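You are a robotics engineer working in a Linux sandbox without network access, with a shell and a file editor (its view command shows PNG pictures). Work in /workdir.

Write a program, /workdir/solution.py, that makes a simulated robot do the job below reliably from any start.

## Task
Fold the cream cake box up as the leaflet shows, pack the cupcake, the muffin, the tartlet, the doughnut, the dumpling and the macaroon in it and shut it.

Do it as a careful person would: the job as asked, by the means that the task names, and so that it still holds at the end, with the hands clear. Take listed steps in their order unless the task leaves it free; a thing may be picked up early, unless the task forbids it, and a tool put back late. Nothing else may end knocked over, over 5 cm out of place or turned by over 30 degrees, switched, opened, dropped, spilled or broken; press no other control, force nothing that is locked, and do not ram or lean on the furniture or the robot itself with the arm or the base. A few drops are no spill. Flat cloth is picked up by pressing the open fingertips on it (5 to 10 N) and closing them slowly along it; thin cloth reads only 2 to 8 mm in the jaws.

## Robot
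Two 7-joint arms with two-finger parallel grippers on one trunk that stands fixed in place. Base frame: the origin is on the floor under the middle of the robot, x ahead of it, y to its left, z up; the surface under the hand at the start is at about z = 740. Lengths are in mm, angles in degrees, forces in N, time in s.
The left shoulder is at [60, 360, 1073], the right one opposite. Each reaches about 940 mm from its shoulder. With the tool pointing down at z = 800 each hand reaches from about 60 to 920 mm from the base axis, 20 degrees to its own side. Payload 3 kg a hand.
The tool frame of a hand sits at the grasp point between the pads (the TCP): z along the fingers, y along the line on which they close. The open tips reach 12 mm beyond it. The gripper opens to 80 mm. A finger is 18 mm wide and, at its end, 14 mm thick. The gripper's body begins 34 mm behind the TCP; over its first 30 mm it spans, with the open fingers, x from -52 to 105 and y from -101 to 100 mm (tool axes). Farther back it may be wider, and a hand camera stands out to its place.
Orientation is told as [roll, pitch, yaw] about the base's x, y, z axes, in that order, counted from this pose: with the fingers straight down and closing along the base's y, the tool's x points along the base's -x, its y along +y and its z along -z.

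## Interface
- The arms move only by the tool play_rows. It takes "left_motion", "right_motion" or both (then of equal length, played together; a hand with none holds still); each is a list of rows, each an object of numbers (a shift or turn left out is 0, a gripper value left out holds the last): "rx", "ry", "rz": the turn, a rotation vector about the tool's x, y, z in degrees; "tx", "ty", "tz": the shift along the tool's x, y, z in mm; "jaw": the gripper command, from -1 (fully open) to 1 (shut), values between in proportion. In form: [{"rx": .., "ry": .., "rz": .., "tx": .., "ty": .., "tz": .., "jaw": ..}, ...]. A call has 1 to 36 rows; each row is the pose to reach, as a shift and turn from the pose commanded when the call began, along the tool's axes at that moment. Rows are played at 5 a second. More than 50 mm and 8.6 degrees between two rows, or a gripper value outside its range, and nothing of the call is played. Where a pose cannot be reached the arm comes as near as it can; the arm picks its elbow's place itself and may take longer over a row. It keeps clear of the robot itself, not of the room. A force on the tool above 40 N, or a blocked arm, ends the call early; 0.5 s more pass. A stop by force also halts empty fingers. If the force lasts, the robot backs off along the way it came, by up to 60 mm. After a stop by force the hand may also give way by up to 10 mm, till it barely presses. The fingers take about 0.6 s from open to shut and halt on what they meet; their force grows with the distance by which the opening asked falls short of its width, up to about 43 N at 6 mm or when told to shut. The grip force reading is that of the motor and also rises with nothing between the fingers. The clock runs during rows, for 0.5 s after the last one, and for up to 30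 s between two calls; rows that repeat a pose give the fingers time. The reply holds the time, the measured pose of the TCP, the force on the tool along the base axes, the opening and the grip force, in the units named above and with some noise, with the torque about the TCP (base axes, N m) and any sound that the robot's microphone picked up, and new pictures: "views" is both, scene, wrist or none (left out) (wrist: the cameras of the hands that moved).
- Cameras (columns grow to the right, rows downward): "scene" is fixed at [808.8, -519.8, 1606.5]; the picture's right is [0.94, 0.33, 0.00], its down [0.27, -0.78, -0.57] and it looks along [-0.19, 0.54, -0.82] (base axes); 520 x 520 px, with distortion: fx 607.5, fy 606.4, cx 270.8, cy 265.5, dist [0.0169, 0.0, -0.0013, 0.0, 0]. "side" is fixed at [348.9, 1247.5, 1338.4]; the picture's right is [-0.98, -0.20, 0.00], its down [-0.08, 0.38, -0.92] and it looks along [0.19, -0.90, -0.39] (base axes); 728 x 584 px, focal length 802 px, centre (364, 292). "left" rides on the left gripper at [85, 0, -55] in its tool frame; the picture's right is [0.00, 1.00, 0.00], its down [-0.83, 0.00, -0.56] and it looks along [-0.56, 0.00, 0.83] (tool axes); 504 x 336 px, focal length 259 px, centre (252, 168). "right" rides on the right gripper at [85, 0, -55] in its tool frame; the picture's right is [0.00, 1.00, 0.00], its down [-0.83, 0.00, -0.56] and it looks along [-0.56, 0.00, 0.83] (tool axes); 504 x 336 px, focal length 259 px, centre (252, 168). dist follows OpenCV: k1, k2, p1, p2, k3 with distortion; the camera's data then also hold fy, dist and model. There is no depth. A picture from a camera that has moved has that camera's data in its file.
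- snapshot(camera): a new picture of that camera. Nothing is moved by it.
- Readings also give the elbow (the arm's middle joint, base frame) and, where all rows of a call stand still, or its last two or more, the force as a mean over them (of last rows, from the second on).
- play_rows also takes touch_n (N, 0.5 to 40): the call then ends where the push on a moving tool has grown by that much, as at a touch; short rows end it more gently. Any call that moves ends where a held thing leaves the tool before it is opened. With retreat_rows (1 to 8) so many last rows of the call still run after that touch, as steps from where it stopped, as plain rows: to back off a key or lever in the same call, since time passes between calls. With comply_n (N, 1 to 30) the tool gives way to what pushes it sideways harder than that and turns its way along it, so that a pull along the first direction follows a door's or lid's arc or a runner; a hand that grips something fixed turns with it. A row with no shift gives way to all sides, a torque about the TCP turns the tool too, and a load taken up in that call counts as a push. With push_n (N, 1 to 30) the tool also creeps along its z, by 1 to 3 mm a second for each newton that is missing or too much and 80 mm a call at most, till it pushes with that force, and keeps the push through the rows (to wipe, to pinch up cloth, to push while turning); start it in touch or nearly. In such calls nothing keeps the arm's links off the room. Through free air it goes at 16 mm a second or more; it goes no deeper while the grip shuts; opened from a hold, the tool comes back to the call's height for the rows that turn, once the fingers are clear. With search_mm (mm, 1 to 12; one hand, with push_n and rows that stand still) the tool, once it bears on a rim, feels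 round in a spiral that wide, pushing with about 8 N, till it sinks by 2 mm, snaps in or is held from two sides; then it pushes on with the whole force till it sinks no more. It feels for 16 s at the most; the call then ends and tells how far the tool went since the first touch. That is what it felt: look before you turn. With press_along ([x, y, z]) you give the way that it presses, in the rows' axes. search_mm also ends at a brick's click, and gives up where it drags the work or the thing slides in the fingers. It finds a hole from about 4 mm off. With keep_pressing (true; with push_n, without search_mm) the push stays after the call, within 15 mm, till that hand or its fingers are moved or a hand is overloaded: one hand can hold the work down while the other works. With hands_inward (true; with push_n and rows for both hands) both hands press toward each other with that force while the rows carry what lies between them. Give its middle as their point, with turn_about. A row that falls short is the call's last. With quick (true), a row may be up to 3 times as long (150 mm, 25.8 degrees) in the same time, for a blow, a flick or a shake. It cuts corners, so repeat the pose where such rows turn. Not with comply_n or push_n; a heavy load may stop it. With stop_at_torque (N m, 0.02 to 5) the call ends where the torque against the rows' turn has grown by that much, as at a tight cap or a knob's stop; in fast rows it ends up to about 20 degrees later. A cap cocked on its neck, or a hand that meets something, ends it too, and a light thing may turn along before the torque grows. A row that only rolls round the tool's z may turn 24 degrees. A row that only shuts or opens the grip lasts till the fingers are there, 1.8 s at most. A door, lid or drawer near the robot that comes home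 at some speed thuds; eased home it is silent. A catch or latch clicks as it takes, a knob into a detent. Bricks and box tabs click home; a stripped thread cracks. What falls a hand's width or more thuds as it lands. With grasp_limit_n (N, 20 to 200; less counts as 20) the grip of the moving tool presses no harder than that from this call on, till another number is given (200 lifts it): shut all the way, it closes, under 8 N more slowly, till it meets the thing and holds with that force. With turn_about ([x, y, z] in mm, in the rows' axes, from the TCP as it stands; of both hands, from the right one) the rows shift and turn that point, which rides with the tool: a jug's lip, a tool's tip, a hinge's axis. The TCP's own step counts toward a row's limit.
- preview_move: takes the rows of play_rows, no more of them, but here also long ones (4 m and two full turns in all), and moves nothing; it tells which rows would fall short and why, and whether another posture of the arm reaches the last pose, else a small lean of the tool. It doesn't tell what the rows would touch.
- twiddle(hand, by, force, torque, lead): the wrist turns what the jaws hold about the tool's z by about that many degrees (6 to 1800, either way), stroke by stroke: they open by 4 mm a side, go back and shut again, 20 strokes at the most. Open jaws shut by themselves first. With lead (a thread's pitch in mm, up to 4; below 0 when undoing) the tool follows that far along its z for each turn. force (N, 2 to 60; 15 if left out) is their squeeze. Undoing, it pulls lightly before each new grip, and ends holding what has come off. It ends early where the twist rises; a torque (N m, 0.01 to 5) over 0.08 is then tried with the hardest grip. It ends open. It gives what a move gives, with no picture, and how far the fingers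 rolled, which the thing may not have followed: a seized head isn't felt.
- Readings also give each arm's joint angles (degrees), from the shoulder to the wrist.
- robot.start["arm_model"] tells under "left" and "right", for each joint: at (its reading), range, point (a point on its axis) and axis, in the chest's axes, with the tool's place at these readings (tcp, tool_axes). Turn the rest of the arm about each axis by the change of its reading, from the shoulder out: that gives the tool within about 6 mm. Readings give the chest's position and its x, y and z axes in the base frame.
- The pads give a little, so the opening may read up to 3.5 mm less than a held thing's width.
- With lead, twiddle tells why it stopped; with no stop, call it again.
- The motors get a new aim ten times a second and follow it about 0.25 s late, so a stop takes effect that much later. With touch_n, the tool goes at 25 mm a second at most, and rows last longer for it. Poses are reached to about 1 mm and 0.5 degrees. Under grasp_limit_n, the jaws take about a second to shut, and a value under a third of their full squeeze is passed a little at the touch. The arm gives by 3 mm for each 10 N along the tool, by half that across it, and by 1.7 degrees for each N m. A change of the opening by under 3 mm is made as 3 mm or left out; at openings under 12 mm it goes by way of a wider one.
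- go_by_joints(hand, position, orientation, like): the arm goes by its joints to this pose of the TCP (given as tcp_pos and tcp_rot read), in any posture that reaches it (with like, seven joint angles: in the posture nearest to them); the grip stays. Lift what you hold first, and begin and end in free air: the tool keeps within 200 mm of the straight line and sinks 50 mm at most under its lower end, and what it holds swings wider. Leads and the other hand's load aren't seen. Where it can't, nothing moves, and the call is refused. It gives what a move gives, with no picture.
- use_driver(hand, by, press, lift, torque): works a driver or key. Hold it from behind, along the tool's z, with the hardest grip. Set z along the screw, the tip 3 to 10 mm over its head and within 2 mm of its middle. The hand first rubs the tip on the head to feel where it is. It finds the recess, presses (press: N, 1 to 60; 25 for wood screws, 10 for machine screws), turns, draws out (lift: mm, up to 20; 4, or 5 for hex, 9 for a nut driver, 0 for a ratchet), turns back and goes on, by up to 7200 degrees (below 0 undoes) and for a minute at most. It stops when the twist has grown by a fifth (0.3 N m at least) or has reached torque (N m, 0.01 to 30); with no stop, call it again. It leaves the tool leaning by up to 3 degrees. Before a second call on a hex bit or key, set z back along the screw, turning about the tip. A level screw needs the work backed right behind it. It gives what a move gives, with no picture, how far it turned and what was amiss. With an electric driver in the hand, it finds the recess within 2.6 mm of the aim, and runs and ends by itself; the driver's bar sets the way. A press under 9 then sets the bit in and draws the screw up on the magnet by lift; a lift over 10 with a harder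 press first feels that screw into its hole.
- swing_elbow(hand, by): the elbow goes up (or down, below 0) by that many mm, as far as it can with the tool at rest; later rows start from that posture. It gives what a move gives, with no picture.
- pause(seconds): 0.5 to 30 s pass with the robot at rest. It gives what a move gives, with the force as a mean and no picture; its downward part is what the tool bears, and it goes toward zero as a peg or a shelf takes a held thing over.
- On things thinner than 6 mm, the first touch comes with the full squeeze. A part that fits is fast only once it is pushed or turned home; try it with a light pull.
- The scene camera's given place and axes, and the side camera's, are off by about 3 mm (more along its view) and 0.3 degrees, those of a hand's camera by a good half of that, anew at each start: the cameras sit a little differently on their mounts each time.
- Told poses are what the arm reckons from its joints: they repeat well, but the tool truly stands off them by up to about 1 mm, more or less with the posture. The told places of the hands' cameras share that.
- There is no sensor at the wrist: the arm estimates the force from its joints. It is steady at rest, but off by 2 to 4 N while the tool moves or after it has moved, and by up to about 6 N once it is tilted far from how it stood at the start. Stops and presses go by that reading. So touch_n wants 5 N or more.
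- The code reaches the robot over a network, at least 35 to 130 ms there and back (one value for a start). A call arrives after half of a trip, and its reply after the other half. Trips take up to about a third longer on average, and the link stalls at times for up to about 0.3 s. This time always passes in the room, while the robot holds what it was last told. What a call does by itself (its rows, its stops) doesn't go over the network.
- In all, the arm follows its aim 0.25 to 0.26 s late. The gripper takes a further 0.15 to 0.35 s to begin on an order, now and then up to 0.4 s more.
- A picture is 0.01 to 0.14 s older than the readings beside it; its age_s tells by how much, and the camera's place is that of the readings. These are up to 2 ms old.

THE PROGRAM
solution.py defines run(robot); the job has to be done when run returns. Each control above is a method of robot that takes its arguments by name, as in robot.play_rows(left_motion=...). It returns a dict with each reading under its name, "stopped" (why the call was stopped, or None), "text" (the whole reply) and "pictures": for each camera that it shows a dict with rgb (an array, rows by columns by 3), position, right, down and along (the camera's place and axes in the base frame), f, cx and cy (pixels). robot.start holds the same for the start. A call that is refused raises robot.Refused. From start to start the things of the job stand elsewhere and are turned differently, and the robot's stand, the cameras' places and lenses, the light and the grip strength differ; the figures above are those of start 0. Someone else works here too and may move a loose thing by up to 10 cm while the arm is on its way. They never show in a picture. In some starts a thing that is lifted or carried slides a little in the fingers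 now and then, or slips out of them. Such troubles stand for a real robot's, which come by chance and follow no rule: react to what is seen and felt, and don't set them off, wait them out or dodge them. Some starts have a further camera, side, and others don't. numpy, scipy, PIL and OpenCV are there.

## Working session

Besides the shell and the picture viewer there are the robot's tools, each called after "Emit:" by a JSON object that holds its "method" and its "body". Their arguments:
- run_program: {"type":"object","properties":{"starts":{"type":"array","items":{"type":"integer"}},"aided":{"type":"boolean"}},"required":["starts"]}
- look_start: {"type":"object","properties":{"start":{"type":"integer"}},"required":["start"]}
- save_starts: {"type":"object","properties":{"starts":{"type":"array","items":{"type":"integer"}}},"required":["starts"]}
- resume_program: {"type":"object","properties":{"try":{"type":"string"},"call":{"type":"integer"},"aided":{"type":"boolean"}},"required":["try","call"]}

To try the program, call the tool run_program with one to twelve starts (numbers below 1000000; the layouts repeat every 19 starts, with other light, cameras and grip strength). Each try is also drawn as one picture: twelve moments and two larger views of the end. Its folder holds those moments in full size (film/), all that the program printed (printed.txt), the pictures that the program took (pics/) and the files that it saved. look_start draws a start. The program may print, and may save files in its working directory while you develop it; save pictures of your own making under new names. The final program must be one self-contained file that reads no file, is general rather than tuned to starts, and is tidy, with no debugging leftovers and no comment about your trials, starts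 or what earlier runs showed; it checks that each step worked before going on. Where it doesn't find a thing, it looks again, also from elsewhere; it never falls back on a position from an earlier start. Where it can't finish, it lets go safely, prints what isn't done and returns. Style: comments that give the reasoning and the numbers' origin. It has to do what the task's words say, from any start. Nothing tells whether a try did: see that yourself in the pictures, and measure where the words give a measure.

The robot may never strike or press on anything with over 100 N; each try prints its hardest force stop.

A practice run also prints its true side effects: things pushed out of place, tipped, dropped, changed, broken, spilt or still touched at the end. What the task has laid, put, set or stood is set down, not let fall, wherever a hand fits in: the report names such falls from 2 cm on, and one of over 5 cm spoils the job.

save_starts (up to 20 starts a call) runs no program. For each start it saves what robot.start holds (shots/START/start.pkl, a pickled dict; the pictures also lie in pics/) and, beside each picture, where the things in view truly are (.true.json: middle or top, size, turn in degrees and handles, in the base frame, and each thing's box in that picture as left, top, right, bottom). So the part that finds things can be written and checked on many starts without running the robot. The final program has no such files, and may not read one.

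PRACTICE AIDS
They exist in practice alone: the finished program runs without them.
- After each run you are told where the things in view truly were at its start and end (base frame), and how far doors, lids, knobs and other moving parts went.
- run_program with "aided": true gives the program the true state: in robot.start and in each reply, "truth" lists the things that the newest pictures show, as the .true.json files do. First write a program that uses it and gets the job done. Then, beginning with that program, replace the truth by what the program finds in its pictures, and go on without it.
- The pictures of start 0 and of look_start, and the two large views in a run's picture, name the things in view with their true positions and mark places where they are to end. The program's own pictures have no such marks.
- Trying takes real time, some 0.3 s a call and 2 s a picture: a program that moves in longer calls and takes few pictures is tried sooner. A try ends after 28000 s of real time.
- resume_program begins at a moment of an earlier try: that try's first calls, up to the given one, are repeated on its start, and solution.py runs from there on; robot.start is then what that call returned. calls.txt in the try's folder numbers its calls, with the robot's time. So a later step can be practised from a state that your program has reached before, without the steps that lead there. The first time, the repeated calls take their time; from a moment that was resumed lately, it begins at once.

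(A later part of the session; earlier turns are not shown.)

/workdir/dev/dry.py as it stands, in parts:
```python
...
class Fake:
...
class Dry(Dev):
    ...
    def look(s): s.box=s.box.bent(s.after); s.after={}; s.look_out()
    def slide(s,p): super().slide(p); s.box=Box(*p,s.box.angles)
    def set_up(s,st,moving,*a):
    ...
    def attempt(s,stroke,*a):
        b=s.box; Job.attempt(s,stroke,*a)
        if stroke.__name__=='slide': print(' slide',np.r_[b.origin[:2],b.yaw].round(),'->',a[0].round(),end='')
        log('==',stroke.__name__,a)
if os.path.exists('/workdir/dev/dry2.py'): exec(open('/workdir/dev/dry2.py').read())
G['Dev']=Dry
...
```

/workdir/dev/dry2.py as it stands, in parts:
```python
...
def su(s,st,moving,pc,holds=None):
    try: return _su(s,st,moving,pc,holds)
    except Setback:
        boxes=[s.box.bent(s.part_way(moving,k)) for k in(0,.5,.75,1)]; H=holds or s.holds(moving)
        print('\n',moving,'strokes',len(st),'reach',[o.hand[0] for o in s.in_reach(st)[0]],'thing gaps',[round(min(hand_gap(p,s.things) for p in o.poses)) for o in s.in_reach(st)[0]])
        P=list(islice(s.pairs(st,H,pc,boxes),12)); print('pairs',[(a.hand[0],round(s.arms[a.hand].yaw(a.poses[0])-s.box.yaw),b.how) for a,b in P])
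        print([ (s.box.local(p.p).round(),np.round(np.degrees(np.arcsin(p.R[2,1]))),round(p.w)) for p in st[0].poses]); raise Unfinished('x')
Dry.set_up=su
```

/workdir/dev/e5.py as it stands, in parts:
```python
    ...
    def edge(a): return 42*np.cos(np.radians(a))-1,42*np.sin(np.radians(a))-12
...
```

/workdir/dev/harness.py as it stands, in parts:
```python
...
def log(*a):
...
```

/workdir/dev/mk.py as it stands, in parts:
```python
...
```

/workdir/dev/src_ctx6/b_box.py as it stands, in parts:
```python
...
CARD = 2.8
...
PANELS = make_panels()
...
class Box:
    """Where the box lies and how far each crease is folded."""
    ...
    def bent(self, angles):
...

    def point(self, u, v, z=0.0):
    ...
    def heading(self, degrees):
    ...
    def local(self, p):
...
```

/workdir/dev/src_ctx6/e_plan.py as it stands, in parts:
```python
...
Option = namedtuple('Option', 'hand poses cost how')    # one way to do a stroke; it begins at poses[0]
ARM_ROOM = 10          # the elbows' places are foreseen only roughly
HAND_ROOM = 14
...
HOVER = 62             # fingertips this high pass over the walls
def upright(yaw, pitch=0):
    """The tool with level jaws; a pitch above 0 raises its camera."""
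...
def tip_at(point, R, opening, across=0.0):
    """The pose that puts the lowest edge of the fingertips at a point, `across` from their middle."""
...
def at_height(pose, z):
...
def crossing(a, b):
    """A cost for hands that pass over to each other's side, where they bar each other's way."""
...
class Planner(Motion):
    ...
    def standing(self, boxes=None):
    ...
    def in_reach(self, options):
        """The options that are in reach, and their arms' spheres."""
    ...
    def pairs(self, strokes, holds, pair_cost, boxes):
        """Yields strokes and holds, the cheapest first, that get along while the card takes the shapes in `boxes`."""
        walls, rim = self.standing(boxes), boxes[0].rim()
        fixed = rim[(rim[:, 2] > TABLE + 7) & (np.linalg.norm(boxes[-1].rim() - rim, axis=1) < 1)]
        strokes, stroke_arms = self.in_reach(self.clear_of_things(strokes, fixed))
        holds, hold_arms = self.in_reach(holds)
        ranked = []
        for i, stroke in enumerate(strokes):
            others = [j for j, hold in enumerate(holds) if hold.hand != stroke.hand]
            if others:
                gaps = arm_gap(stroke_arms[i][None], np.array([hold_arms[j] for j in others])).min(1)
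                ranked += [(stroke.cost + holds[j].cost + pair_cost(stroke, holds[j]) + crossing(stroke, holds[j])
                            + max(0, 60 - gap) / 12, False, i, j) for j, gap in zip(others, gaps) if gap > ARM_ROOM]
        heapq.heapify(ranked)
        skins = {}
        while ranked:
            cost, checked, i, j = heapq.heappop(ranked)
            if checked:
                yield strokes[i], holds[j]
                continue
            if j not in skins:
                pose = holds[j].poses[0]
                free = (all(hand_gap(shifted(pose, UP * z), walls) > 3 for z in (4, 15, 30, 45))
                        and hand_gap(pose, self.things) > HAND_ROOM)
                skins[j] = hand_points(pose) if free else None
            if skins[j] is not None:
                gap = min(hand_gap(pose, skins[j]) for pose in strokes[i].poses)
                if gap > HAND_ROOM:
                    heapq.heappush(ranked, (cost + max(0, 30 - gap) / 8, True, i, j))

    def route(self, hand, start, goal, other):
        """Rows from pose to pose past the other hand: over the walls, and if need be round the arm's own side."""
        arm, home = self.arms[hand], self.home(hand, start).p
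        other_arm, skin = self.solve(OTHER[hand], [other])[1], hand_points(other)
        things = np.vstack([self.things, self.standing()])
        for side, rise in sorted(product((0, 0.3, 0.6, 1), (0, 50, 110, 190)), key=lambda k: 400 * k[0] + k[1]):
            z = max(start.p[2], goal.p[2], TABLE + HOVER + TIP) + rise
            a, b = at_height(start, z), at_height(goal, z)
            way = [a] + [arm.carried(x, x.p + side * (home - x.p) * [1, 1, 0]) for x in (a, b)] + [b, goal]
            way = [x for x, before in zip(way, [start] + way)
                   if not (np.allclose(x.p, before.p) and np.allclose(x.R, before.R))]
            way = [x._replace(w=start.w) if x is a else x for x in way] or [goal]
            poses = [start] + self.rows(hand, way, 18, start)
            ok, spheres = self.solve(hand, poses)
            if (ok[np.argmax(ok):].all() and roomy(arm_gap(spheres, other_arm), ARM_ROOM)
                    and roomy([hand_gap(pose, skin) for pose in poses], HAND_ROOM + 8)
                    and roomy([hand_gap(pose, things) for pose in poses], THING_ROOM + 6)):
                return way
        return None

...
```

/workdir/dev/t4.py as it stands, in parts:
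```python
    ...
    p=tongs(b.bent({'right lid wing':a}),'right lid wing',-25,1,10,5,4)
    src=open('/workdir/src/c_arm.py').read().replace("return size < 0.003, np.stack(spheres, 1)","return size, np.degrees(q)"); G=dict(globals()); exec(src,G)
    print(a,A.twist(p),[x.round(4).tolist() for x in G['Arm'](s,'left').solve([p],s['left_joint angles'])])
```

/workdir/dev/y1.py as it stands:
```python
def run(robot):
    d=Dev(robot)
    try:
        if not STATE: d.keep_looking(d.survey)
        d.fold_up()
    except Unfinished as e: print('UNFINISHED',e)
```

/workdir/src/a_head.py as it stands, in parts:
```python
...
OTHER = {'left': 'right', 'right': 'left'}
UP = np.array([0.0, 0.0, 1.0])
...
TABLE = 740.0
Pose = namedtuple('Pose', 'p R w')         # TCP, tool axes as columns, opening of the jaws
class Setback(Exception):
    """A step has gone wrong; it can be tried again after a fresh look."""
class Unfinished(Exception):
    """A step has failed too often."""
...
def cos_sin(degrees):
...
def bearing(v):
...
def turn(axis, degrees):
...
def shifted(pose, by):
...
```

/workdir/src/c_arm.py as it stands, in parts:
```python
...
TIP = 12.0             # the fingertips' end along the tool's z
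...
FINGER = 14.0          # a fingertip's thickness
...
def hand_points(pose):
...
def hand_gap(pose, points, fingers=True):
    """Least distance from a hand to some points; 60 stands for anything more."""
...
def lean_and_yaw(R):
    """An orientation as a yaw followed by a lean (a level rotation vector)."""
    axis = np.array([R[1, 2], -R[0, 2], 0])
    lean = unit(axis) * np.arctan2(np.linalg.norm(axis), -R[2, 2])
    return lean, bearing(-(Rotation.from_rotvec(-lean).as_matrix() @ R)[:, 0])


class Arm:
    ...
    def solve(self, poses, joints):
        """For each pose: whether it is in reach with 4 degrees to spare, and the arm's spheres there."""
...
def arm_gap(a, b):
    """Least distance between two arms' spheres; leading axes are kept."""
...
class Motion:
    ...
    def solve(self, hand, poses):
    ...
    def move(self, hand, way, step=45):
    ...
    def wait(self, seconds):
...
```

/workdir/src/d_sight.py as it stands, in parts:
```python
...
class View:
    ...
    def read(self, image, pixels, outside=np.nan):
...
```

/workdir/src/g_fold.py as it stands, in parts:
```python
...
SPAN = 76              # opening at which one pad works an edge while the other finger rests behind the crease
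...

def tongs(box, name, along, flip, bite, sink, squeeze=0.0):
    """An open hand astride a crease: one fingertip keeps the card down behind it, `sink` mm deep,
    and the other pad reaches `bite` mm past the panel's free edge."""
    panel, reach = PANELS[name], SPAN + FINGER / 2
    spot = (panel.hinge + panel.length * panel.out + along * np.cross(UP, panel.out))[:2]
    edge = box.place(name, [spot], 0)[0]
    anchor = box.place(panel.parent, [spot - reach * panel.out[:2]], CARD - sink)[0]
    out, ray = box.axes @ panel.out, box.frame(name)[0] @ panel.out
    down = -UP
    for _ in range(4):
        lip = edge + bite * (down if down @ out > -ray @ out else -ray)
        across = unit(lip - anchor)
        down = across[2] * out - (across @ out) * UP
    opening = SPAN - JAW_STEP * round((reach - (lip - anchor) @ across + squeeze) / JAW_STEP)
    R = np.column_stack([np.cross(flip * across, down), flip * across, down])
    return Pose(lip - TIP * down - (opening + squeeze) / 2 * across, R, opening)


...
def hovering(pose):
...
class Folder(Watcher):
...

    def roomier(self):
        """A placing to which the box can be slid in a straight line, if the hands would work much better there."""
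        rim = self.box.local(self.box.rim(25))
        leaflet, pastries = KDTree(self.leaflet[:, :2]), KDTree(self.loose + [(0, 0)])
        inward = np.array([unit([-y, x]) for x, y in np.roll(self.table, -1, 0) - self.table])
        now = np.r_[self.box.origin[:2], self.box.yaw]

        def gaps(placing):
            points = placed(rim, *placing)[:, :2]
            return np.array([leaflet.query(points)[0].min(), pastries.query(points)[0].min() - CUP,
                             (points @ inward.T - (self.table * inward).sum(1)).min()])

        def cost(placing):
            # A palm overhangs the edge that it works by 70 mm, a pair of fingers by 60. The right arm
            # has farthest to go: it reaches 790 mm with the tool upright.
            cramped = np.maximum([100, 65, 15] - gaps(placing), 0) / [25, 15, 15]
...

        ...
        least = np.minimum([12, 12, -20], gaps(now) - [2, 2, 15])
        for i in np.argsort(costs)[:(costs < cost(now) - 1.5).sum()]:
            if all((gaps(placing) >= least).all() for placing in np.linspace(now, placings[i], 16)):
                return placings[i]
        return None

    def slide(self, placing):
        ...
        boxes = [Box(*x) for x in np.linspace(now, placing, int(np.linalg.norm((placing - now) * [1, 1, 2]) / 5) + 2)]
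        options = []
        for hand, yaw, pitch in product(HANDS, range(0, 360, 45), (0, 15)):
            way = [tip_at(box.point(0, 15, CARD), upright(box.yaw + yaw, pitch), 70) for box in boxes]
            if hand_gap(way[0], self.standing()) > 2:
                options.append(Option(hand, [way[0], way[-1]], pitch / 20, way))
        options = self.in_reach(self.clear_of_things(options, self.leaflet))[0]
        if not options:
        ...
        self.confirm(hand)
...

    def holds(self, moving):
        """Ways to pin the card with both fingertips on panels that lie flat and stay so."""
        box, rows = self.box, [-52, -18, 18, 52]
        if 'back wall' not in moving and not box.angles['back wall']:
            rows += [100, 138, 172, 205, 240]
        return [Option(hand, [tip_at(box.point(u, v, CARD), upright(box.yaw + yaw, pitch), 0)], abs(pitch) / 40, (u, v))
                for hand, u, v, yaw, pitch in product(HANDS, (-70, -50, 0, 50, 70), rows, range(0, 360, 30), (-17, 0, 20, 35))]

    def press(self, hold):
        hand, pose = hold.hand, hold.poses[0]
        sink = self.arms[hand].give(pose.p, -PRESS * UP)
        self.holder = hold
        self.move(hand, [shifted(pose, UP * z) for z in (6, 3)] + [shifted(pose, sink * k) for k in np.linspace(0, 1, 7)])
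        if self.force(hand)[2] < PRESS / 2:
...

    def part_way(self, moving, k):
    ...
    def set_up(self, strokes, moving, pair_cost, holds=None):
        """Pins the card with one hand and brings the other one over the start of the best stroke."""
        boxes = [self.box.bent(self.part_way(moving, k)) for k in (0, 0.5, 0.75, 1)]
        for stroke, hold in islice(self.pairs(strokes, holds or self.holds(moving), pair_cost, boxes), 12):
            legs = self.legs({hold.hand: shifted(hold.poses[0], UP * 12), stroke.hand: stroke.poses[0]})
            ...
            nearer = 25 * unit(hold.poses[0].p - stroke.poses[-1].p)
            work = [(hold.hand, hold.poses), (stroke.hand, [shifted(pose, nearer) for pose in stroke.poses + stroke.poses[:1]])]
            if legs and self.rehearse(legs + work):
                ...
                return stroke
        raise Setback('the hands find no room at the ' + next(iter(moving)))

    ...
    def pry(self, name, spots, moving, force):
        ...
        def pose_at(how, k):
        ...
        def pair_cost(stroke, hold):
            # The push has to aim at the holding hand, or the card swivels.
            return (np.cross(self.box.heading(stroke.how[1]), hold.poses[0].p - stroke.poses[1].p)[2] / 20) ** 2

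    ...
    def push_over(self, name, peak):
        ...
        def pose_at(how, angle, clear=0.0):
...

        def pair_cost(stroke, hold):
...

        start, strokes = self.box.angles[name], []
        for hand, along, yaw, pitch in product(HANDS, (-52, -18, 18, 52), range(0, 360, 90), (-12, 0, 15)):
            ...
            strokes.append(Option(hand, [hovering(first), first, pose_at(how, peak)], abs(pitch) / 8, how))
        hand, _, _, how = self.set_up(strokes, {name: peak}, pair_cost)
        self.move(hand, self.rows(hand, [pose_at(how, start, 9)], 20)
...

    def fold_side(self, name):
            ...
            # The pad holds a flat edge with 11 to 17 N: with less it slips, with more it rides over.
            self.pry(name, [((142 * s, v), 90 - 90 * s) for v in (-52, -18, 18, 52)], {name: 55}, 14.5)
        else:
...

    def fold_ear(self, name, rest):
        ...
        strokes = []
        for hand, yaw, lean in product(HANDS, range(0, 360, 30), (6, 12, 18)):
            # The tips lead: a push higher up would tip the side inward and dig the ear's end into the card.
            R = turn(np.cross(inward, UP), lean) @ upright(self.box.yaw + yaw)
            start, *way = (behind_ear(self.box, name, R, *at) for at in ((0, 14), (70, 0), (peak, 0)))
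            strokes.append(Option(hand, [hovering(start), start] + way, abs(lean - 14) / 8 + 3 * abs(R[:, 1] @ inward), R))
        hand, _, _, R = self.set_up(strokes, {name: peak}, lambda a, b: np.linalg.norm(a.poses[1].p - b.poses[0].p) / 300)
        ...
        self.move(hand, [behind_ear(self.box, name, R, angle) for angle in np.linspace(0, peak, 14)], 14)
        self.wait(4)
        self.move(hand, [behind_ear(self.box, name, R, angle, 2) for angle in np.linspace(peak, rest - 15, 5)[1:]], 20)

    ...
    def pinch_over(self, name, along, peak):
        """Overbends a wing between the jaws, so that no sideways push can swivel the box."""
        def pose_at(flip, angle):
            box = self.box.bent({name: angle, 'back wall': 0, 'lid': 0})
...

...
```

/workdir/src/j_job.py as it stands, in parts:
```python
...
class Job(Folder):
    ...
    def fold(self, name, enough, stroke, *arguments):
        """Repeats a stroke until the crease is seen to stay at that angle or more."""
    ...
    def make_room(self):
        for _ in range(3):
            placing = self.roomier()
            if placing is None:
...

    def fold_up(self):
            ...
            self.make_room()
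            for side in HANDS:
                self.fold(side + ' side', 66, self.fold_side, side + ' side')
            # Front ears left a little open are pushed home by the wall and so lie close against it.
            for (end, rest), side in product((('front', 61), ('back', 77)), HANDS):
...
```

Emit:
{"method": "run_program", "body": {"starts": [10], "aided": true}}

```text
start 10: the program ran to its end; ended at 19 s after 13 calls; force stops 0; side effects: none; picture: runs/084_start10/film.png
truly, at the start (base frame, mm): cream cake box middle [636.0, 63.0, 741.0], turned -12.0 degrees; cupcake middle [492.0, -151.0, 754.0], turned -154.0 degrees; cream cake box inside top [637.0, 65.0, 743.0], turned -12.0 degrees; muffin middle [591.0, -186.0, 755.0], turned -128.0 degrees; tartlet middle [471.0, -275.0, 752.0], turned 101.0 degrees; doughnut middle [559.0, -358.0, 754.0], turned 46.0 degrees; dumpling middle [818.0, -194.0, 755.0], turned 92.0 degrees; macaroon middle [716.0, -247.0, 755.0], turned -104.0 degrees; cream cake box left front ear middle [497.0, -9.0, 741.0], turned to -0.0 degrees (shut 90.0, open 0.0); cream cake box left side middle [518.0, 89.0, 741.0], turned to 0.0 degrees (shut 90.0, open 0.0); cream cake box inner wall middle [605.0, -81.0, 741.0], turned to 0.0 degrees (shut 90.0, open 0.0); cream cake box left back ear middle [539.0, 184.0, 741.0], turned to 0.0 degrees (shut 90.0, open 0.0); cream cake box wall top middle [610.0, -57.0, 741.0], turned to -0.0 degrees (shut 90.0, open 0.0); cream cake box front wall middle [615.0, -33.0, 741.0], turned to -0.0 degrees (shut 90.0, open 0.0); cream cake box right front ear middle [733.0, -60.0, 741.0], turned to -0.0 degrees (shut 90.0, open 0.0); cream cake box back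 wall middle [657.0, 159.0, 741.0], turned to -0.0 degrees (shut 90.0, open 0.0)
truly, at the end (base frame, mm): cream cake box middle [636.0, 63.0, 741.0], turned -12.0 degrees; cupcake middle [492.0, -151.0, 754.0], turned -154.0 degrees; cream cake box inside top [637.0, 65.0, 743.0], turned -12.0 degrees; muffin middle [591.0, -186.0, 755.0], turned -128.0 degrees; tartlet middle [471.0, -275.0, 752.0], turned 101.0 degrees; doughnut middle [559.0, -358.0, 754.0], turned 46.0 degrees; dumpling middle [818.0, -194.0, 755.0], turned 92.0 degrees; macaroon middle [716.0, -247.0, 755.0], turned -104.0 degrees; cream cake box left lid wing middle [569.0, 276.0, 741.0], turned to 0.0 degrees (shut 90.0, open 0.0); cream cake box lid flap middle [696.0, 337.0, 741.0], turned to 0.0 degrees (shut 90.0, open 0.0); cream cake box lid middle [677.0, 250.0, 741.0], turned to 0.0 degrees (shut 90.0, open 0.0); cream cake box left back ear middle [539.0, 184.0, 741.0], turned to 0.0 degrees (shut 90.0, open 0.0); cream cake box back wall middle [657.0, 159.0, 741.0], turned to -0.0 degrees (shut 90.0, open 0.0); cream cake box right lid wing middle [786.0, 229.0, 741.0], turned to 0.0 degrees (shut 90.0, open 0.0); cream cake box left side middle [518.0, 89.0, 741.0], turned to 0.0 degrees (shut 90.0, open 0.0); cream cake box right back ear middle [775.0, 133.0, 741.0], turned to 0.0 degrees (shut 90.0, open 0.0)
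truly, parts that move: cream cake box left front ear turns from 90 (shut) to 0 (open) degrees: -0 at the start, -0 to -0 on the way, -0 at the end; cream cake box left side turns from 90 (shut) to 0 (open) degrees: 0 at the start, 0 to 0 on the way, 0 at the end; cream cake box inner wall turns from 90 (shut) to 0 (open) degrees: 0 at the start, 0 to 0 on the way, 0 at the end; cream cake box left back ear turns from 90 (shut) to 0 (open) degrees: 0 at the start, 0 to 0 on the way, 0 at the end; cream cake box wall top turns from 90 (shut) to 0 (open) degrees: -0 at the start, -0 to -0 on the way, -0 at the end; cream cake box front wall turns from 90 (shut) to 0 (open) degrees: -0 at the start, -0 to -0 on the way, -0 at the end; cream cake box right front ear turns from 90 (shut) to 0 (open) degrees: -0 at the start, -0 to -0 on the way, -0 at the end; cream cake box back wall turns from 90 (shut) to 0 (open) degrees: -0 at the start, -0 to -0 on the way, -0 at the end
490 15 [-13.9, 24.7, 17.2, 153.4, 31.7, -14.3, -121.0] 1.4 [0.  0.8 0.2] [ True]
490 20 [-25.6, 29.0, 28.4, 154.7, 31.6, -24.3, -124.2] 1.1 [-0.4  0.1  0. ] [ True]
490 25 [-27.6, 31.9, 27.6, 156.7, 21.1, -33.0, -117.2] 0.8 [0.1 0.2 0. ] [False]
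a pose was out of reach
[15.5, 16.0, -15.3, 149.1, 14.6, 16.0, -103.4]
560 15 [-1.6, 28.1, 4.1, 142.0, 26.2, -5.9, -114.7] 1.2 [-0.2  0.   0.4] [ True]
560 20 [-10.4, 30.0, 12.4, 143.8, 24.1, -14.5, -115.3] 1.0 [-0.3  0.5 -0.3] [ True]
560 25 [-16.3, 32.5, 17.4, 145.4, 20.2, -23.3, -114.0] 0.9 [-0.1  0.3  0. ] [ True]
560 30 [-21.6, 35.9, 22.0, 146.4, 17.8, -31.9, -114.6] 0.8 [0.  0.1 0.2] [False]
a pose was out of reach
[4.2, 22.2, -5.7, 136.3, 5.4, 22.0, -96.3]
```

```bash
cd /workdir && python3 - <<'E'
def sub(f,*ps):
    s=open(f).read()
    for a,b in ps:
        assert a in s,(f,a); s=s.replace(a,b)
    open(f,'w').write(s)
open('dev/ed.py','w').write('''def sub(f,*ps):
    f='/workdir/'+f; s=open(f).read()
    for a,b in ps:
        assert a in s,(f,a); s=s.replace(a,b)
    open(f,'w').write(s)
def cut(f,a,b,new):
    f='/workdir/'+f; s=open(f).read(); i=s.index(a); j=s.index(b,i) if b else len(s); open(f,'w').write(s[:i]+new+s[j:])
''')
exec(open('dev/ed.py').read())
sub('src/c_arm.py',("    return lean, bearing(-(Rotation.from_rotvec(-lean).as_matrix() @ R)[:, 0])","    return lean, bearing((R[1, 1] - R[0, 0], -R[1, 0] - R[0, 1]))"))
cut('src/e_plan.py',"        ranked = []\n","    def route",'''        ranked = [(stroke.cost + hold.cost + pair_cost(stroke, hold) + crossing(stroke, hold), False, i, j)
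                  for i, stroke in enumerate(strokes) for j, hold in enumerate(holds) if hold.hand != stroke.hand]
        heapq.heapify(ranked)
        skins = {}
        while ranked:
            cost, checked, i, j = heapq.heappop(ranked)
            if checked:
                yield strokes[i], holds[j]
                continue
            if j not in skins:
                pose = holds[j].poses[0]
                free = (all(hand_gap(shifted(pose, UP * z), walls) > 3 for z in (4, 15, 30, 45))
                        and hand_gap(pose, self.things) > HAND_ROOM)
                skins[j] = hand_points(pose) if free else None
            if skins[j] is None:
                continue
            arms = arm_gap(stroke_arms[i], hold_arms[j]).min()
            hands = min(hand_gap(pose, skins[j]) for pose in strokes[i].poses) if arms > ARM_ROOM else 0
            if hands > HAND_ROOM:
                heapq.heappush(ranked, (cost + max(0, 60 - arms) / 12 + max(0, 30 - hands) / 8, True, i, j))

''')
sub('src/g_fold.py',('''def tongs(box, name, along, flip, bite, sink, squeeze=0.0):
    """An open hand astride a crease: one fingertip keeps the card down behind it, `sink` mm deep,
    and the other pad reaches `bite` mm past the panel's free edge."""
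    panel, reach = PANELS[name], SPAN + FINGER / 2''','''def tongs(box, name, along, back, flip, bite, squeeze):
    """An open hand astride a crease: one fingertip presses the card down `back` mm behind it, and
    the other pad reaches `bite` mm past the panel's free edge."""
    panel, reach = PANELS[name], SPAN + FINGER / 2'''),
("[spot - reach * panel.out[:2]], CARD - sink)[0]","[spot - (panel.length + back) * panel.out[:2]], CARD - 5)[0]"),
("    down = -UP\n    for _","    down, bite = -UP, min(bite, edge[2] - TABLE - 3) if ray @ out > 0 else bite\n    for _"),
("""        box, rows = self.box, [-52, -18, 18, 52]
        if 'back wall' not in moving and not box.angles['back wall']:
            rows += [100, 138, 172, 205, 240]
""","""        box, rows = self.box, [-52, -18, 18, 52] + [100] * any('ear' in name for name in moving)
"""),
("on panels that lie flat and stay so.","on the floor or, while an ear takes that room, on the flat back wall."))
cut('src/g_fold.py',"        def pose_at(flip, angle):","        self.wait(4)\n        self.move(hand, [shifted(self.aim[hand], z",'''        def pose_at(how, angle):
            box = self.box.bent({name: angle, 'back wall': 0, 'lid': 0})
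            return tongs(box, name, along, back, *how, np.interp(angle, (start, start + 15, 110), (0, 7, 4)))

        def ready(how):
            return shifted(pose_at(how, start), 4 * self.box.axes @ PANELS[name].out)._replace(w=80)

        start = self.box.angles[name]
        back = SPAN + 3 - PANELS[name].length * cos_sin(start)[0]
        # A deeper bite needs more force but less roll, of which the wrist has little near the shoulder.
        strokes = [Option(hand, [shifted(ready(how), 60 * UP), ready(how), pose_at(how, 115), pose_at(how, peak)], how[1] / 3, how)
                   for hand in HANDS for how in product((1, -1), (10, 14, 18))]
        hand, _, _, how = self.set_up(strokes, {name: peak, 'back wall': 0}, lambda a, b: abs(b.how[0]) / 40 + abs(b.how[1]) / 60)
        self.move(hand, [ready(how)], 15)
        self.move(hand, [pose_at(how, angle) for angle in np.linspace(start, peak, 34)])
''')
E
cat > dev/feas.py <<'E'
import sys; A=sys.argv[1:]; sys.argv=sys.argv[:1]
exec(open('/workdir/dev/dry.py').read())
class Got(Exception): pass
def su(s,st,moving,pc,holds=None):
    boxes=[s.box.bent(s.part_way(moving,k)) for k in(0,.5,.75,1)]
    for a,b in s.pairs(st,holds or s.holds(moving),pc,boxes):
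        raise Got('%s%3d/%.0f'%(a.hand[0],arm_gap(s.solve(a.hand,a.poses)[1],s.solve(b.hand,b.poses)[1]).min(),min(9,pc(a,b))))
    raise Got('   -  ')
Dry.set_up=su
d=Dry(Fake(0)); S={'left side':77,'right side':77}
tests={'LS':({},lambda:d.fold_side('left side')),'RS':({'left side':77},lambda:d.fold_side('right side')),'RS2':({'left side':77,'right side':28},lambda:d.fold_side('right side')),'RBE':({**S,'left front ear':61,'right front ear':61,'left back ear':77},lambda:d.fold_ear('right back ear',77))}
for k in A:
  ang,f=tests[k]
  for x,y in((460,130),(460,230),(550,120),(550,220),(640,100),(640,190)):
    o=[]
    for yaw in(-30,-15,0,15,30):
        d.box=Box(x,y,yaw).bent(ang)
        try: f()
        except Got as e: o.append(str(e))
    print(k,x,y,*o,flush=True)
E
python3 dev/mk.py y1; (python3 dev/feas.py LS RS > /tmp/f1 & python3 dev/feas.py RS2 RBE > /tmp/f2; wait); paste /tmp/f1 /tmp/f2
```

```text
LS 460 130 l 70/3 l 68/3 l 51/3 r 35/3 r 34/3	RS2 460 130 r 63/0 r 75/0 r 70/1 l 57/1 l 61/0
LS 460 230 l 87/9 r 35/3 l 55/3 r 39/3 r 38/3	RS2 460 230 r 57/0 r 67/0 r 62/1 l 56/1 l 65/0
LS 550 120 l 71/3 l 63/3 l 49/3 r 19/3 r 26/3	RS2 550 120 r 61/1 r 67/0 r 62/1 l 61/0 l 61/0
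LS 550 220 l 71/3 l 66/3 r 21/3 r 26/3 r 31/3	RS2 550 220 r 63/0 r 75/0 l 40/1 l 65/0 l 63/0
LS 640 100 l 63/3 l 70/9 l 57/9 l 33/9 r 31/9	RS2 640 100 r 80/0 r 66/0 r 50/2 l 52/0 l 61/0
LS 640 190 l 78/9 l 82/9 r 21/9 l 50/9 r 22/9	RS2 640 190 r 57/0 l 47/2 l 28/1 l 58/0 l 60/0
RS 460 130 r 86/9 r 86/9 r 83/9 r 56/9 l 53/9	RBE 460 130 r 65/1 l 17/1 l 16/1 l 18/1 l 53/1
RS 460 230 r 62/9 r 86/9 r 85/9 l 18/9 l 34/9	RBE 460 230 l 14/1 l 22/1 l 17/1 l 16/1 l 58/1
RS 550 120 r 86/9 r 86/9 r 69/9 l 29/9 l 50/9	RBE 550 120 l 12/1 l 10/1 l 16/1 l 20/1 l 59/1
RS 550 220 r 70/9 r 86/9 l 10/9 l 18/9 l 34/9	RBE 550 220 l 23/1 l 16/1 l 14/1 l 78/1 l 60/1
RS 640 100 r 86/9 r 80/9 l 25/9 l 27/9 l 49/9	RBE 640 100    -      -   l 63/1 l 22/1 l 64/1
RS 640 190 r 80/9    -   l 17/9 l 18/9 l 37/9	RBE 640 190    -   l 19/1 l 68/1 l 17/1 l 25/1
```

```bash
cd /workdir && grep -h -E "PAIR|^#" runs/03[3-5]_start0/printed.txt | head -24 | cut -c1-140; grep -n "def break_crease" -A22 dev/src_ctx4/f_fold.py | cut -c1-170; cat runs/059_start[124]/printed.txt | grep -E "PAIR|^#" | head -8 | cut -c1-140
```

```text
  PAIR ('left', -90, 0) [0, -1, 0] hold ('right', -90, 35) (80, -52) 6.3 s
# ready 19.5 real 27
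  PAIR ('left', -90, 0) [-50, -1, 0] hold ('right', 150, -17) (80, -18) 6.7 s
# left break 41.9 real 65
  PAIR ('right', 90, 0) [0, -1, 0] hold ('left', -30, -17) (-80, 52) 6.1 s
# right break 67.5 real 107
  PAIR ('right', 90, -12) ['right side', 42, -25] hold ('left', -30, -17) (-80, 52) 6.3 s
# right side 88.0 real 141
  PAIR ('left', 0, 0) ['left side', 42, -25] hold ('right', 120, 0) (80, -18) 12.4 s
# left side 126.3 real 207
  PAIR ('right', 135, 0) [] hold ('left', 0, 0) (-80, 145) 5.8 s
# left front 158.1 real 259
  PAIR ('right', 135, 0) [] hold ('left', -6, 0) (-80, 145) 4.7 s
# right front 175.9 real 296
  PAIR ('left', -90, -12) [] hold ('right', 60, -17) (0, -52) 2.9 s
# right back 204.3 real 338
  PAIR ('left', -90, 0) [] hold ('right', 120, 0) (62, -52) 6.4 s
# left back 233.8 real 388
127:    def break_crease(self, name, length, places):
128-        """Gets a flat panel up so far that it stays off the table."""
129-        strokes = []
130-        for hand, along, flip, pitch in product(HANDS, places, (1, -1), (-16, -8, 0, 10, 20)):
131-            edge = Edge(self.box, name, length, along, flip, pitch)
132-            poses = [edge.at(length + 5, HOVER), edge.at(length + 5, 0), edge.rising(50)]
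133-            strokes.append(Option(hand, poses, abs(pitch) / 15, (along, flip, pitch)))
134-        middle, out, _ = self.box.crease(name)
135-        across = np.cross(UP, out)
136-
137-        def pair_cost(stroke, hold):
138-            # The push has to aim at the holding hand, or the card swivels; a slanting push wastes friction.
139-            line = hold.poses[0].p - middle - length * out - stroke.how[0] * across
140-            return (line @ across / (line @ out) / 0.2) ** 2
141-
142-        stroke = self.set_up(strokes, {name: 50}, pair_cost)
143-        self.see(stroke.hand)
144-        for _ in range(5):
145-            self.lift_edge(stroke.hand, Edge(self.box, name, length, *stroke.how))
146-            self.see(stroke.hand)
147-            if self.box.angles[name] > 12:
148-                return
149-        raise Setback(f'the {name} does not come up')
  PAIR ('left', -90, 0) [52, -1] hold ('right', -30, 35) (80, -18) 2.9 s
  PAIR ('right', 0, 0) [0, -1] hold ('left', 60, 35) (0, 100) 2.6 s
  PAIR ('left', 0, 0) [-52, 1] hold ('right', 0, 20) (55, -52) 0.8 s
  PAIR ('left', -90, 0) [-52, -1] hold ('right', 120, -17) (80, -18) 3.0 s
  PAIR ('right', 90, 0) [52, -1] hold ('left', -30, -17) (-80, 100) 2.4 s
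  PAIR ('left', 0, 0) [-52, 1] hold ('right', 90, 0) (55, -52) 1.1 s
  PAIR ('left', -90, 0) [-18, -1] hold ('right', 120, -17) (80, -52) 2.9 s
  PAIR ('right', 90, 0) [-52, -1] hold ('left', -60, -17) (-80, 18) 1.8 s
```

```bash
cd /workdir && python3 - <<'E'
exec(open('dev/ed.py').read())
cut('src/g_fold.py',"    def holds(self","    def press(",'''    def holds(self, moving):
        """Ways to pin the card with shut fingertips: on the floor, or where that is too near, on a flat wall beside it."""
        rows = (-60, -30, 0, 30, 60)
        spots = list(product((-80, -45, 0, 45, 80), rows))
        for side, s in (('left side', -1), ('right side', 1)):
            if side not in moving and not self.box.angles[side]:
                spots += [(120 * s, v) for v in rows]
        if any('ear' in name for name in moving):
            spots += [(u, 100) for u in (-70, 0, 70)]
        return [Option(hand, [tip_at(self.box.point(*spot, CARD), upright(self.box.yaw + yaw, pitch), 0)], abs(pitch) / 40, spot)
                for hand, spot, yaw, pitch in product(HANDS, spots, range(0, 360, 30), (-17, 0, 20, 35))]

''')
sub('src/g_fold.py',("90 - 90 * s) for v in (-52, -18, 18, 52)]","90 - 90 * s) for v in range(-60, 61, 15)]"))
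sub('src/e_plan.py',("< 150]","< 157]"))
sub('src/j_job.py',("""            for side in HANDS:
                self.fold(side + ' side', 66, self.fold_side, side + ' side')
""","""            # A side that stands would be in the way of the hand that holds while the other one is lifted.
            for enough, name in product((18, 66), ('right side', 'left side')):
                self.fold(name, enough, self.fold_side, name)
"""))
sub('dev/feas.py',("'LS':({},","'LS':({'right side':30},"),("'RS':({'left side':77},","'RS':({},"),("'RS2':({'left side':77,","'LS2':({'left side':28,'right side':77},lambda:d.fold_side('left side')),'RS2':({'left side':28,"))
E
python3 dev/mk.py y1; (python3 dev/feas.py LS RS > /tmp/f1 & python3 dev/feas.py LS2 RBE > /tmp/f2; wait); paste /tmp/f1 /tmp/f2
```

```text
LS 460 130 l 77/2 l 71/2 l 60/2 r 45/2 r 44/2	LS2 460 130 l 59/1 l 59/1 l 43/1 l 60/1 r 51/1
LS 460 230 l 82/2 r 46/2 l 65/2 r 49/2 r 47/2	LS2 460 230 l 48/1 l 57/3 r 48/3 r 41/1 r 41/1
LS 550 120 l 78/2 l 62/2 l 59/2 r 26/2 r 36/2	LS2 550 120 l 60/0 l 61/1 l 54/0 l 59/3 r 25/0
LS 550 220 l 79/2 l 75/2 l 52/4 r 33/2 r 38/2	LS2 550 220 l 64/0 l 59/1 l 65/1 l 57/3 r 37/1
LS 640 100 l 72/2 l 59/4 l 37/4 l 57/5 r 17/2	LS2 640 100 l 64/1 l 61/0 l 55/1 l 64/3 r 21/0
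LS 640 190 l 79/4 l 63/4 l 54/8 l 58/9 r 14/2	LS2 640 190 l 72/1 l 60/0 l 63/3 l 53/3 r 19/0
RS 460 130 r 57/0 r 57/0 r 80/0 l 41/0 l 61/0	RBE 460 130 r 67/1 l 57/1 l 61/1 l 59/1 l 72/1
RS 460 230 r 57/0 r 57/0 r 46/1 r 70/0 l 59/0	RBE 460 230 l 36/1 l 56/1 l 57/1 l 61/1 l 58/1
RS 550 120 r 57/0 r 92/0 r 71/1 r 57/0 l 49/0	RBE 550 120 l 49/1 l 56/1 l 62/1 l 60/1 l 77/1
RS 550 220 r 57/0 r 96/0 l 28/1 l 24/0 l 34/0	RBE 550 220 l 52/1 l 53/1 l 57/1 l 63/1 l 63/1
RS 640 100 r 57/0 r 76/0 l 28/1 l 16/2 l 34/0	RBE 640 100    -   l 23/1 l 62/1 l 63/1 l 82/1
RS 640 190 r 57/0 l 33/1 l 28/1 l 22/1 l 23/0	RBE 640 190 l 12/1 l 30/1 l 57/1 l 66/1 l 70/1
```

```bash
cd /workdir
(timeout 280 python3 dev/dry.py 3 12 > /tmp/f1 2>&1 & timeout 280 python3 dev/dry.py 0 7 > /tmp/f2 2>&1; wait); cat /tmp/f1 /tmp/f2 | cut -c1-250
```

```text
===== 3 slide [701. 171. -16.] -> [641. 191.  -8.]
 {'right front ear': 104.22539682539683} strokes 72 reach ['l', 'l', 'l', 'l', 'l', 'l', 'l', 'l', 'l', 'l', 'l', 'l', 'l'] thing gaps [47, 44, 47, 37, 17, 44, 20, 10, 27, 37, 17, 24, 56]
pairs []
[(array([ 126., -111.,   74.]), np.float64(0.0), 0), (array([ 126., -111.,   20.]), np.float64(0.0), 0), (array([  73., -103.,   31.]), np.float64(0.0), 0), (array([ 61., -81.,  38.]), np.float64(0.0), 0)]
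UNFINISHED x
 t 231.8 cpu 16
===== 12 slide [447. 203.  10.] -> [447. 243.   2.]
 {'right side': 55} strokes 36 reach ['l', 'l', 'l', 'l', 'l', 'l', 'l', 'l', 'l', 'l', 'l', 'l', 'l', 'l', 'l', 'l', 'l', 'l', 'r', 'r', 'r', 'r', 'r'] thing gaps [25, 25, 25, 25, 25, 25, 25, 25, 25, 25, 25, 25, 25, 25, 25, 25, 25, 25, 25, 25, 25, 2
pairs [('r', 90, (-120, 0)), ('r', 90, (-120, -30)), ('r', 90, (-120, 0)), ('r', 90, (-120, -30)), ('r', 90, (-120, -30)), ('r', 90, (-120, -30)), ('r', 90, (-120, -30)), ('r', 90, (-120, 0)), ('r', 90, (-120, -30)), ('r', 90, (-120, -60)), ('r', 90,
[(array([109., -60.,  74.]), np.float64(-2.0), 76), (array([109., -60.,  13.]), np.float64(-2.0), 76), (array([ 90., -60.,  39.]), np.float64(14.0), 66)]
UNFINISHED x
 t 41.5 cpu 39
===== 0 slide [572. 116.   1.] -> [552. 156.   1.]
 {'front wall': 90, 'wall top': 80, 'inner wall': 100} strokes 4 reach ['l', 'l', 'r', 'r'] thing gaps [30, 30, 30, 30]
pairs []
[(array([   0., -197.,   74.]), np.float64(0.0), 28), (array([   0., -197.,   37.]), np.float64(0.0), 28), (array([   0., -112.,   82.]), np.float64(0.0), 28), (array([ -0., -67.,  25.]), np.float64(0.0), 28)]
UNFINISHED x
 t 357.6 cpu 26
===== 7 slide [522. 244.  43.] -> [462. 304.  -5.]
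 {'left back ear': 129.6222222222222} strokes 72 reach [] thing gaps []
pairs []
[(array([-126.,  111.,   74.]), np.float64(0.0), 0), (array([-126.,  111.,   20.]), np.float64(0.0), 0), (array([-73., 103.,  31.]), np.float64(0.0), 0), (array([-62.,  63.,  33.]), np.float64(0.0), 0)]
UNFINISHED x
 t 270.1 cpu 34
```

```bash
cd /workdir && python3 - <<'E'
exec(open('dev/ed.py').read())
sub('src/g_fold.py',("""        if any('ear' in name for name in moving):
            spots += [(u, 100) for u in (-70, 0, 70)]
""","""        for name, v in (('front wall', -105), ('back wall', 105)):
            if max(moving.values()) >= 90 and name not in moving and not self.box.angles[name]:
                spots += [(u, v) for u in (-70, 0, 70)]
"""),
("""        for hand, yaw, lean in product(HANDS, range(0, 360, 30), (6, 12, 18)):
""","""        for hand, yaw, lean, sway in product(HANDS, range(0, 360, 30), (6, 14), (0, 14)):
"""),
("            R = turn(np.cross(inward, UP), lean) @ upright(self.box.yaw + yaw)\n","""            R = turn(np.cross(inward, UP), lean) @ upright(self.box.yaw + yaw)
            R = turn(self.box.heading(0 if hand == 'right' else 180), sway) @ R
"""),
("abs(lean - 14) / 8 + 3","(14 - lean + sway) / 8 + 3"))
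s=open('dev/dry2.py').read()
s=s.replace("        print([ (s.box.local","""        if P:
            a,b=P[0]
            for h,g in((b.hand,shifted(b.poses[0],UP*12)),(a.hand,a.poses[0])):
                W=s.rows(h,[at_height(g,s.aim[h].p[2]),g],18); print(h,round(s.arms[h].yaw(g)),round(np.degrees(np.arcsin(g.R[2,0]))),''.join('.x'[int(not k)] for k in s.solve(h,W)[0]))
        if 0: print([ (s.box.local""").replace("; raise Unfinished('x')","\n        raise Unfinished('x')").replace(",'thing gaps',[round(min(hand_gap(p,s.things) for p in o.poses)) for o in s.in_reach(st)[0]]","").replace("[o.hand[0] for o in s.in_reach(st)[0]]","''.join(o.hand[0] for o in s.in_reach(st)[0])").replace("for a,b in P])","for a,b in P[:3]])")
open('dev/dry2.py','w').write(s)
E
python3 dev/mk.py y1; (timeout 280 python3 dev/dry.py 3 12 > /tmp/f1 2>&1 & timeout 280 python3 dev/dry.py 0 4 > /tmp/f2 2>&1; wait); cat /tmp/f1 /tmp/f2 | cut -c1-250
```

```text
===== 3 slide [701. 171. -16.] -> [641. 191.  -8.] slide [641. 191.  -8.] -> [621. 111.  -8.] t 657.8 cpu 28
===== 12 slide [447. 203.  10.] -> [447. 243.   2.]
 {'right side': 55} strokes 36 reach llllllllllllllllllrrrrr
pairs [('r', 90, (-120, 0)), ('r', 90, (-120, -30)), ('r', 90, (-120, 0))]
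left -148 20 .......xxxxxxxxxxxxxxxx....
right 92 0 ......................
UNFINISHED x
 t 41.5 cpu 39
===== 0 slide [572. 116.   1.] -> [552. 156.   1.] t 616.9 cpu 29
===== 4 slide [584. 150.  -0.] -> [564. 170.  -0.] t 612.1 cpu 27
```

```bash
cd /workdir && python3 - <<'E'
exec(open('dev/ed.py').read())
sub('src/e_plan.py',("""            z = max(start.p[2], goal.p[2], TABLE + HOVER + TIP) + rise
            a, b = at_height(start, z), at_height(goal, z)
""","""            a, b = (at_height(x, max(x.p[2], TABLE + HOVER + TIP + rise)) for x in (start, goal))
"""),("(0, 50, 110, 190))","(0, 60, 150, 260))"),
("            arms = arm_gap(stroke_arms[i], hold_arms[j]).min()","            arms = arm_gap(stroke_arms[i], hold_arms[j][:1]).min()"))
sub('src/g_fold.py',("""        return [Option(hand, [tip_at(self.box.point(*spot, CARD), upright(self.box.yaw + yaw, pitch), 0)], abs(pitch) / 40, spot)
                for hand, spot, yaw, pitch in product(HANDS, spots, range(0, 360, 30), (-17, 0, 20, 35))]
""","""        options = []
        for spot, yaw, pitch in product(spots, range(0, 360, 30), (-17, 0, 20, 35)):
            pose = tip_at(self.box.point(*spot, CARD), upright(self.box.yaw + yaw, pitch), 0)
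            options += [Option(hand, [pose, hovering(pose)], abs(pitch) / 40, spot) for hand in HANDS]
        return options
"""),("work = [(hold.hand, hold.poses),","work = [(hold.hand, hold.poses[:1]),"))
E
python3 dev/mk.py y1; (timeout 500 python3 dev/dry.py 12 1 2 5 6 8 9 > /tmp/f1 2>&1 & timeout 500 python3 dev/dry.py 10 11 13 14 16 17 18 > /tmp/f2 2>&1; wait); cat /tmp/f1 /tmp/f2 | cut -c1-200
```

```text
===== 12 slide [447. 203.  10.] -> [447. 243.   2.]
 {'left lid wing': 75, 'back wall': 0, 'lid': 0} strokes 4 reach 
pairs []
UNFINISHED x
 t 419.8 cpu 27
===== 1 slide [554. 114.  -9.] -> [534. 114.  -1.] t 564.1 cpu 33
===== 2 slide [512.  99.   3.] -> [512. 179.  -5.] t 562.7 cpu 31
===== 5 slide [465. 132.  -8.] -> [465. 192.  -0.]
 {'left lid wing': 75, 'back wall': 0, 'lid': 0} strokes 4 reach 
pairs []
UNFINISHED x
 t 405.0 cpu 27
===== 6 slide [501. 269. -22.] -> [481. 269.   2.] t 571.3 cpu 35
===== 8 slide [661. 132.  -3.] -> [561. 192.  -3.] t 564.9 cpu 33
===== 9 slide [585. 302.  24.] -> [545. 322.   0.]
 {'right front ear': 104.22539682539683} strokes 96 reach llllllllllllllllllllllllllllllllllllllllll
pairs []
UNFINISHED x
 t 214.8 cpu 16
===== 10 slide [635.  63. -12.] -> [635.  83.  -4.] t 564.3 cpu 32
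===== 11
 {'right front ear': 104.22539682539683} strokes 96 reach lllllllllllllllllllllllllllllllll
pairs []
UNFINISHED x
 t 189.9 cpu 17
===== 13 slide [542. 265.  20.] -> [562. 285.  -4.] slide [562. 285.  -4.] -> [542. 205.  -4.] t 605.0 cpu 28
===== 14 slide [569. 171.   3.] -> [529. 231.  -5.] t 561.5 cpu 30
===== 16 slide [599. 218. -15.] -> [579. 218.  -7.] slide [579. 218.  -7.] -> [559. 138.  -7.] t 587.8 cpu 30
===== 17 slide [512. 197. -23.] -> [512. 237.  -7.]Looking again: the hands bar each other
Looking again: the hands bar each other
Looking again: the hands bar each other
UNFINISHED the work cannot be seen
 t 62.9 cpu 10
===== 18 slide [467. 208. -11.] -> [487. 228.  -3.] t 576.1 cpu 32
```

```bash
cd /workdir && python3 - <<'E'
exec(open('dev/ed.py').read())
sub('src/g_fold.py',('''    def roomier(self):
        """A placing to which the box can be slid in a straight line, if the hands would work much better there."""''','''    def placings(self, gain):
        """Yields distinct placings, the roomiest first, to which the box can be slid and that are better by `gain`."""'''),
("""        for i in np.argsort(costs)[:(costs < cost(now) - 1.5).sum()]:
            if all((gaps(placing) >= least).all() for placing in np.linspace(now, placings[i], 16)):
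                return placings[i]
        return None
""","""        given = [now]
        for goal in placings[np.argsort(costs)[:(costs < cost(now) - gain).sum()]]:
            distinct = np.linalg.norm((given - goal) * [1, 1, 3], axis=1).min() > 35
            if distinct and all((gaps(placing) >= least).all() for placing in np.linspace(now, goal, 16)):
                given.append(goal)
                yield goal
"""),
("""        boxes = [self.box.bent(self.part_way(moving, k)) for k in (0, 0.5, 0.75, 1)]
        for stroke, hold in islice(self.pairs(strokes, holds or self.holds(moving), pair_cost, boxes), 12):""","""        def moved(options, box):
            R = box.axes @ self.box.axes.T
            return [x._replace(poses=[Pose(box.point(*self.box.local(p)), R @ tool, w) for p, tool, w in x.poses]) for x in options]

        boxes = [self.box.bent(self.part_way(moving, k)) for k in (0, 0.5, 0.75, 1)]
        holds = holds or self.holds(moving)
        for stroke, hold in islice(self.pairs(strokes, holds, pair_cost, boxes), 12):"""),
("""        raise Setback('the hands find no room at the ' + next(iter(moving)))""","""        for placing in islice(self.placings(-25), 20):
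            there = [Box(*placing, box.angles) for box in boxes]
            if len(list(islice(self.pairs(moved(strokes, there[0]), moved(holds, there[0]), pair_cost, there), 6))) == 6:
                self.slide(placing)
                break
        raise Setback('the hands found no room at the ' + next(iter(moving)))"""),
("            return (np.cross(self.box.heading(stroke.how[1]), hold.poses[0].p - stroke.poses[1].p)[2] / 20) ** 2","""            spot, heading, _ = stroke.how
            return (np.subtract(hold.how, spot) @ cos_sin(heading + 90) / 20) ** 2"""),
("""        def pair_cost(stroke, hold):
            return ((stroke.poses[1].p - hold.poses[0].p) @ self.box.heading(90) / 45) ** 2

""",""),
("self.set_up(strokes, {name: peak}, pair_cost)","self.set_up(strokes, {name: peak}, lambda a, b: ((sign * a.how[0] - b.how[1]) / 40) ** 2)"),
("start, strokes = self.box.angles[name], []","start, sign, strokes = self.box.angles[name], PANELS[name].out[0], []"))
sub('src/e_plan.py',("""        ranked = [(stroke.cost + hold.cost + pair_cost(stroke, hold) + crossing(stroke, hold), False, i, j)
                  for i, stroke in enumerate(strokes) for j, hold in enumerate(holds) if hold.hand != stroke.hand]
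""","""        ranked = [(stroke.cost + hold.cost + cost + crossing(stroke, hold), False, i, j)
                  for (i, stroke), (j, hold) in product(enumerate(strokes), enumerate(holds))
                  if hold.hand != stroke.hand and (cost := pair_cost(stroke, hold)) < 10]
"""),("holds, hold_arms = self.in_reach(holds)","holds, hold_arms = self.in_reach([hold for hold in holds if any(x.hand != hold.hand for x in strokes)])"))
sub('src/j_job.py',("self.roomier()","next(self.placings(1.5), None)"))
open('dev/dry2.py','w').write('''_lf=Dry.look_from
def lf(s,g):
    try: return _lf(s,g)
    except Setback:
        for h in HANDS:
            a=s.aim[h]; o=s.aim[OTHER[h]]; W=[a]+s.rows(h,[at_height(a,max(814,a.p[2])),g[h]],18); ok,sp=s.solve(h,W)
            print('\\n',h,a.p,round(s.arms[h].yaw(a)),''.join('.x'[int(not k)] for k in ok),arm_gap(sp,s.solve(OTHER[h],[o])[1]).round()[:12],[round(hand_gap(p,hand_points(o))) for p in W[:12]],[round(hand_gap(p,np.vstack([s.things,s.standing()]))) for p in W[:12]])
        raise Unfinished('x')
Dry.look_from=lf
''')
sub('dev/dry.py',("super().slide(p); s.box=Box(*p,s.box.angles)","super().slide(p); s.box=Box(*p,s.box.angles); print(' ->',p.round(),end='')"),("        if stroke.__name__=='slide': print(' slide',np.r_[b.origin[:2],b.yaw].round(),'->',a[0].round(),end='')\n",""))
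E
python3 dev/mk.py y1; (timeout 500 python3 dev/dry.py 12 5 7 > /tmp/f1 2>&1 & timeout 500 python3 dev/dry.py 17 9 11 > /tmp/f2 2>&1; wait); cat /tmp/f1 /tmp/f2 | cut -c1-300
```

```text
===== 12 -> [447. 243.   2.] -> [447. 163.   2.]Setback: the hands found no room at the left lid wing

 left [518.5 196.3 755.1] 2 .................... [ 37.  39.  43.  48.  48.  26.   6.  -8. -16. -14.  -4. -10.] [60, 60, 60, 60, 60, 60, 60, 59, 53, 52, 45, 31] [-3, 11, 16, 21, 27, 27, 39, 53, 60, 60, 60, 60]

 right [330.  384.6 759.8] 48 ............................... [ 37.  37.  38.  40.  35.  25.  16.   7.  -4. -10. -16. -26.] [60, 60, 60, 60, 60, 60, 60, 55, 41, 28, 20, 23] [5, 11, 20, 21, 29, 30, 36, 44, 51, 58, 60, 60]
UNFINISHED x
 t 475.7 cpu 30
===== 5 -> [465. 192.  -0.] -> [465. 152.  -0.]Setback: the hands found no room at the left lid wing

 left [537.6 183.3 755.1] 0 .................... [ 39.  41.  44.  49.  48.  26.   7.  -8. -16. -15.  -5. -11.] [60, 60, 60, 60, 60, 60, 60, 59, 52, 51, 43, 29] [-3, 11, 16, 22, 27, 27, 39, 53, 60, 60, 60, 60]

 right [355.2 377.6 759.8] 46 ............................... [ 39.  38.  39.  40.  31.  21.  13.   2.  -8. -12. -21. -30.] [60, 60, 60, 60, 60, 60, 60, 55, 41, 27, 19, 23] [5, 11, 20, 21, 29, 29, 36, 44, 51, 59, 60, 60]
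UNFINISHED x
 t 461.5 cpu 31
===== 7 -> [462. 304.  -5.] -> [422. 244.  -5.] -> [462. 244.  -5.]Setback: the hands found no room at the left lid wing
 t 631.5 cpu 27
===== 17 -> [512. 237.  -7.]
 left [389.8 220.9 754.8] -37 ....x.................. [125. 121. 118. 116. 112. 110.  69.  85. 106. 114. 113. 115.] [60, 60, 60, 60, 60, 60, 60, 60, 60, 60, 60, 60] [60, 60, 60, 60, 60, 60, 60, 60, 60, 60, 60, 60]

 right [621.6 192.  756.8] 83 ................... [125. 130. 134. 138. 135. 128. 122. 118. 116. 115. 115. 118.] [60, 60, 60, 60, 60, 60, 60, 60, 60, 60, 60, 60] [16, 17, 22, 33, 46, 56, 60, 60, 60, 60, 60, 60]
UNFINISHED x
 t 62.9 cpu 6
===== 9 -> [545. 322.   0.] -> [525. 342.  -8.]Setback: the hands found no room at the right front ear
 -> [525. 242.  -8.] t 633.3 cpu 26
===== 11 -> [624. 197.  -9.]Setback: the hands found no room at the right front ear
 -> [624. 237.  -9.]Setback: the hands found no room at the front wall
 -> [604. 157.  -9.] t 632.9 cpu 35
```

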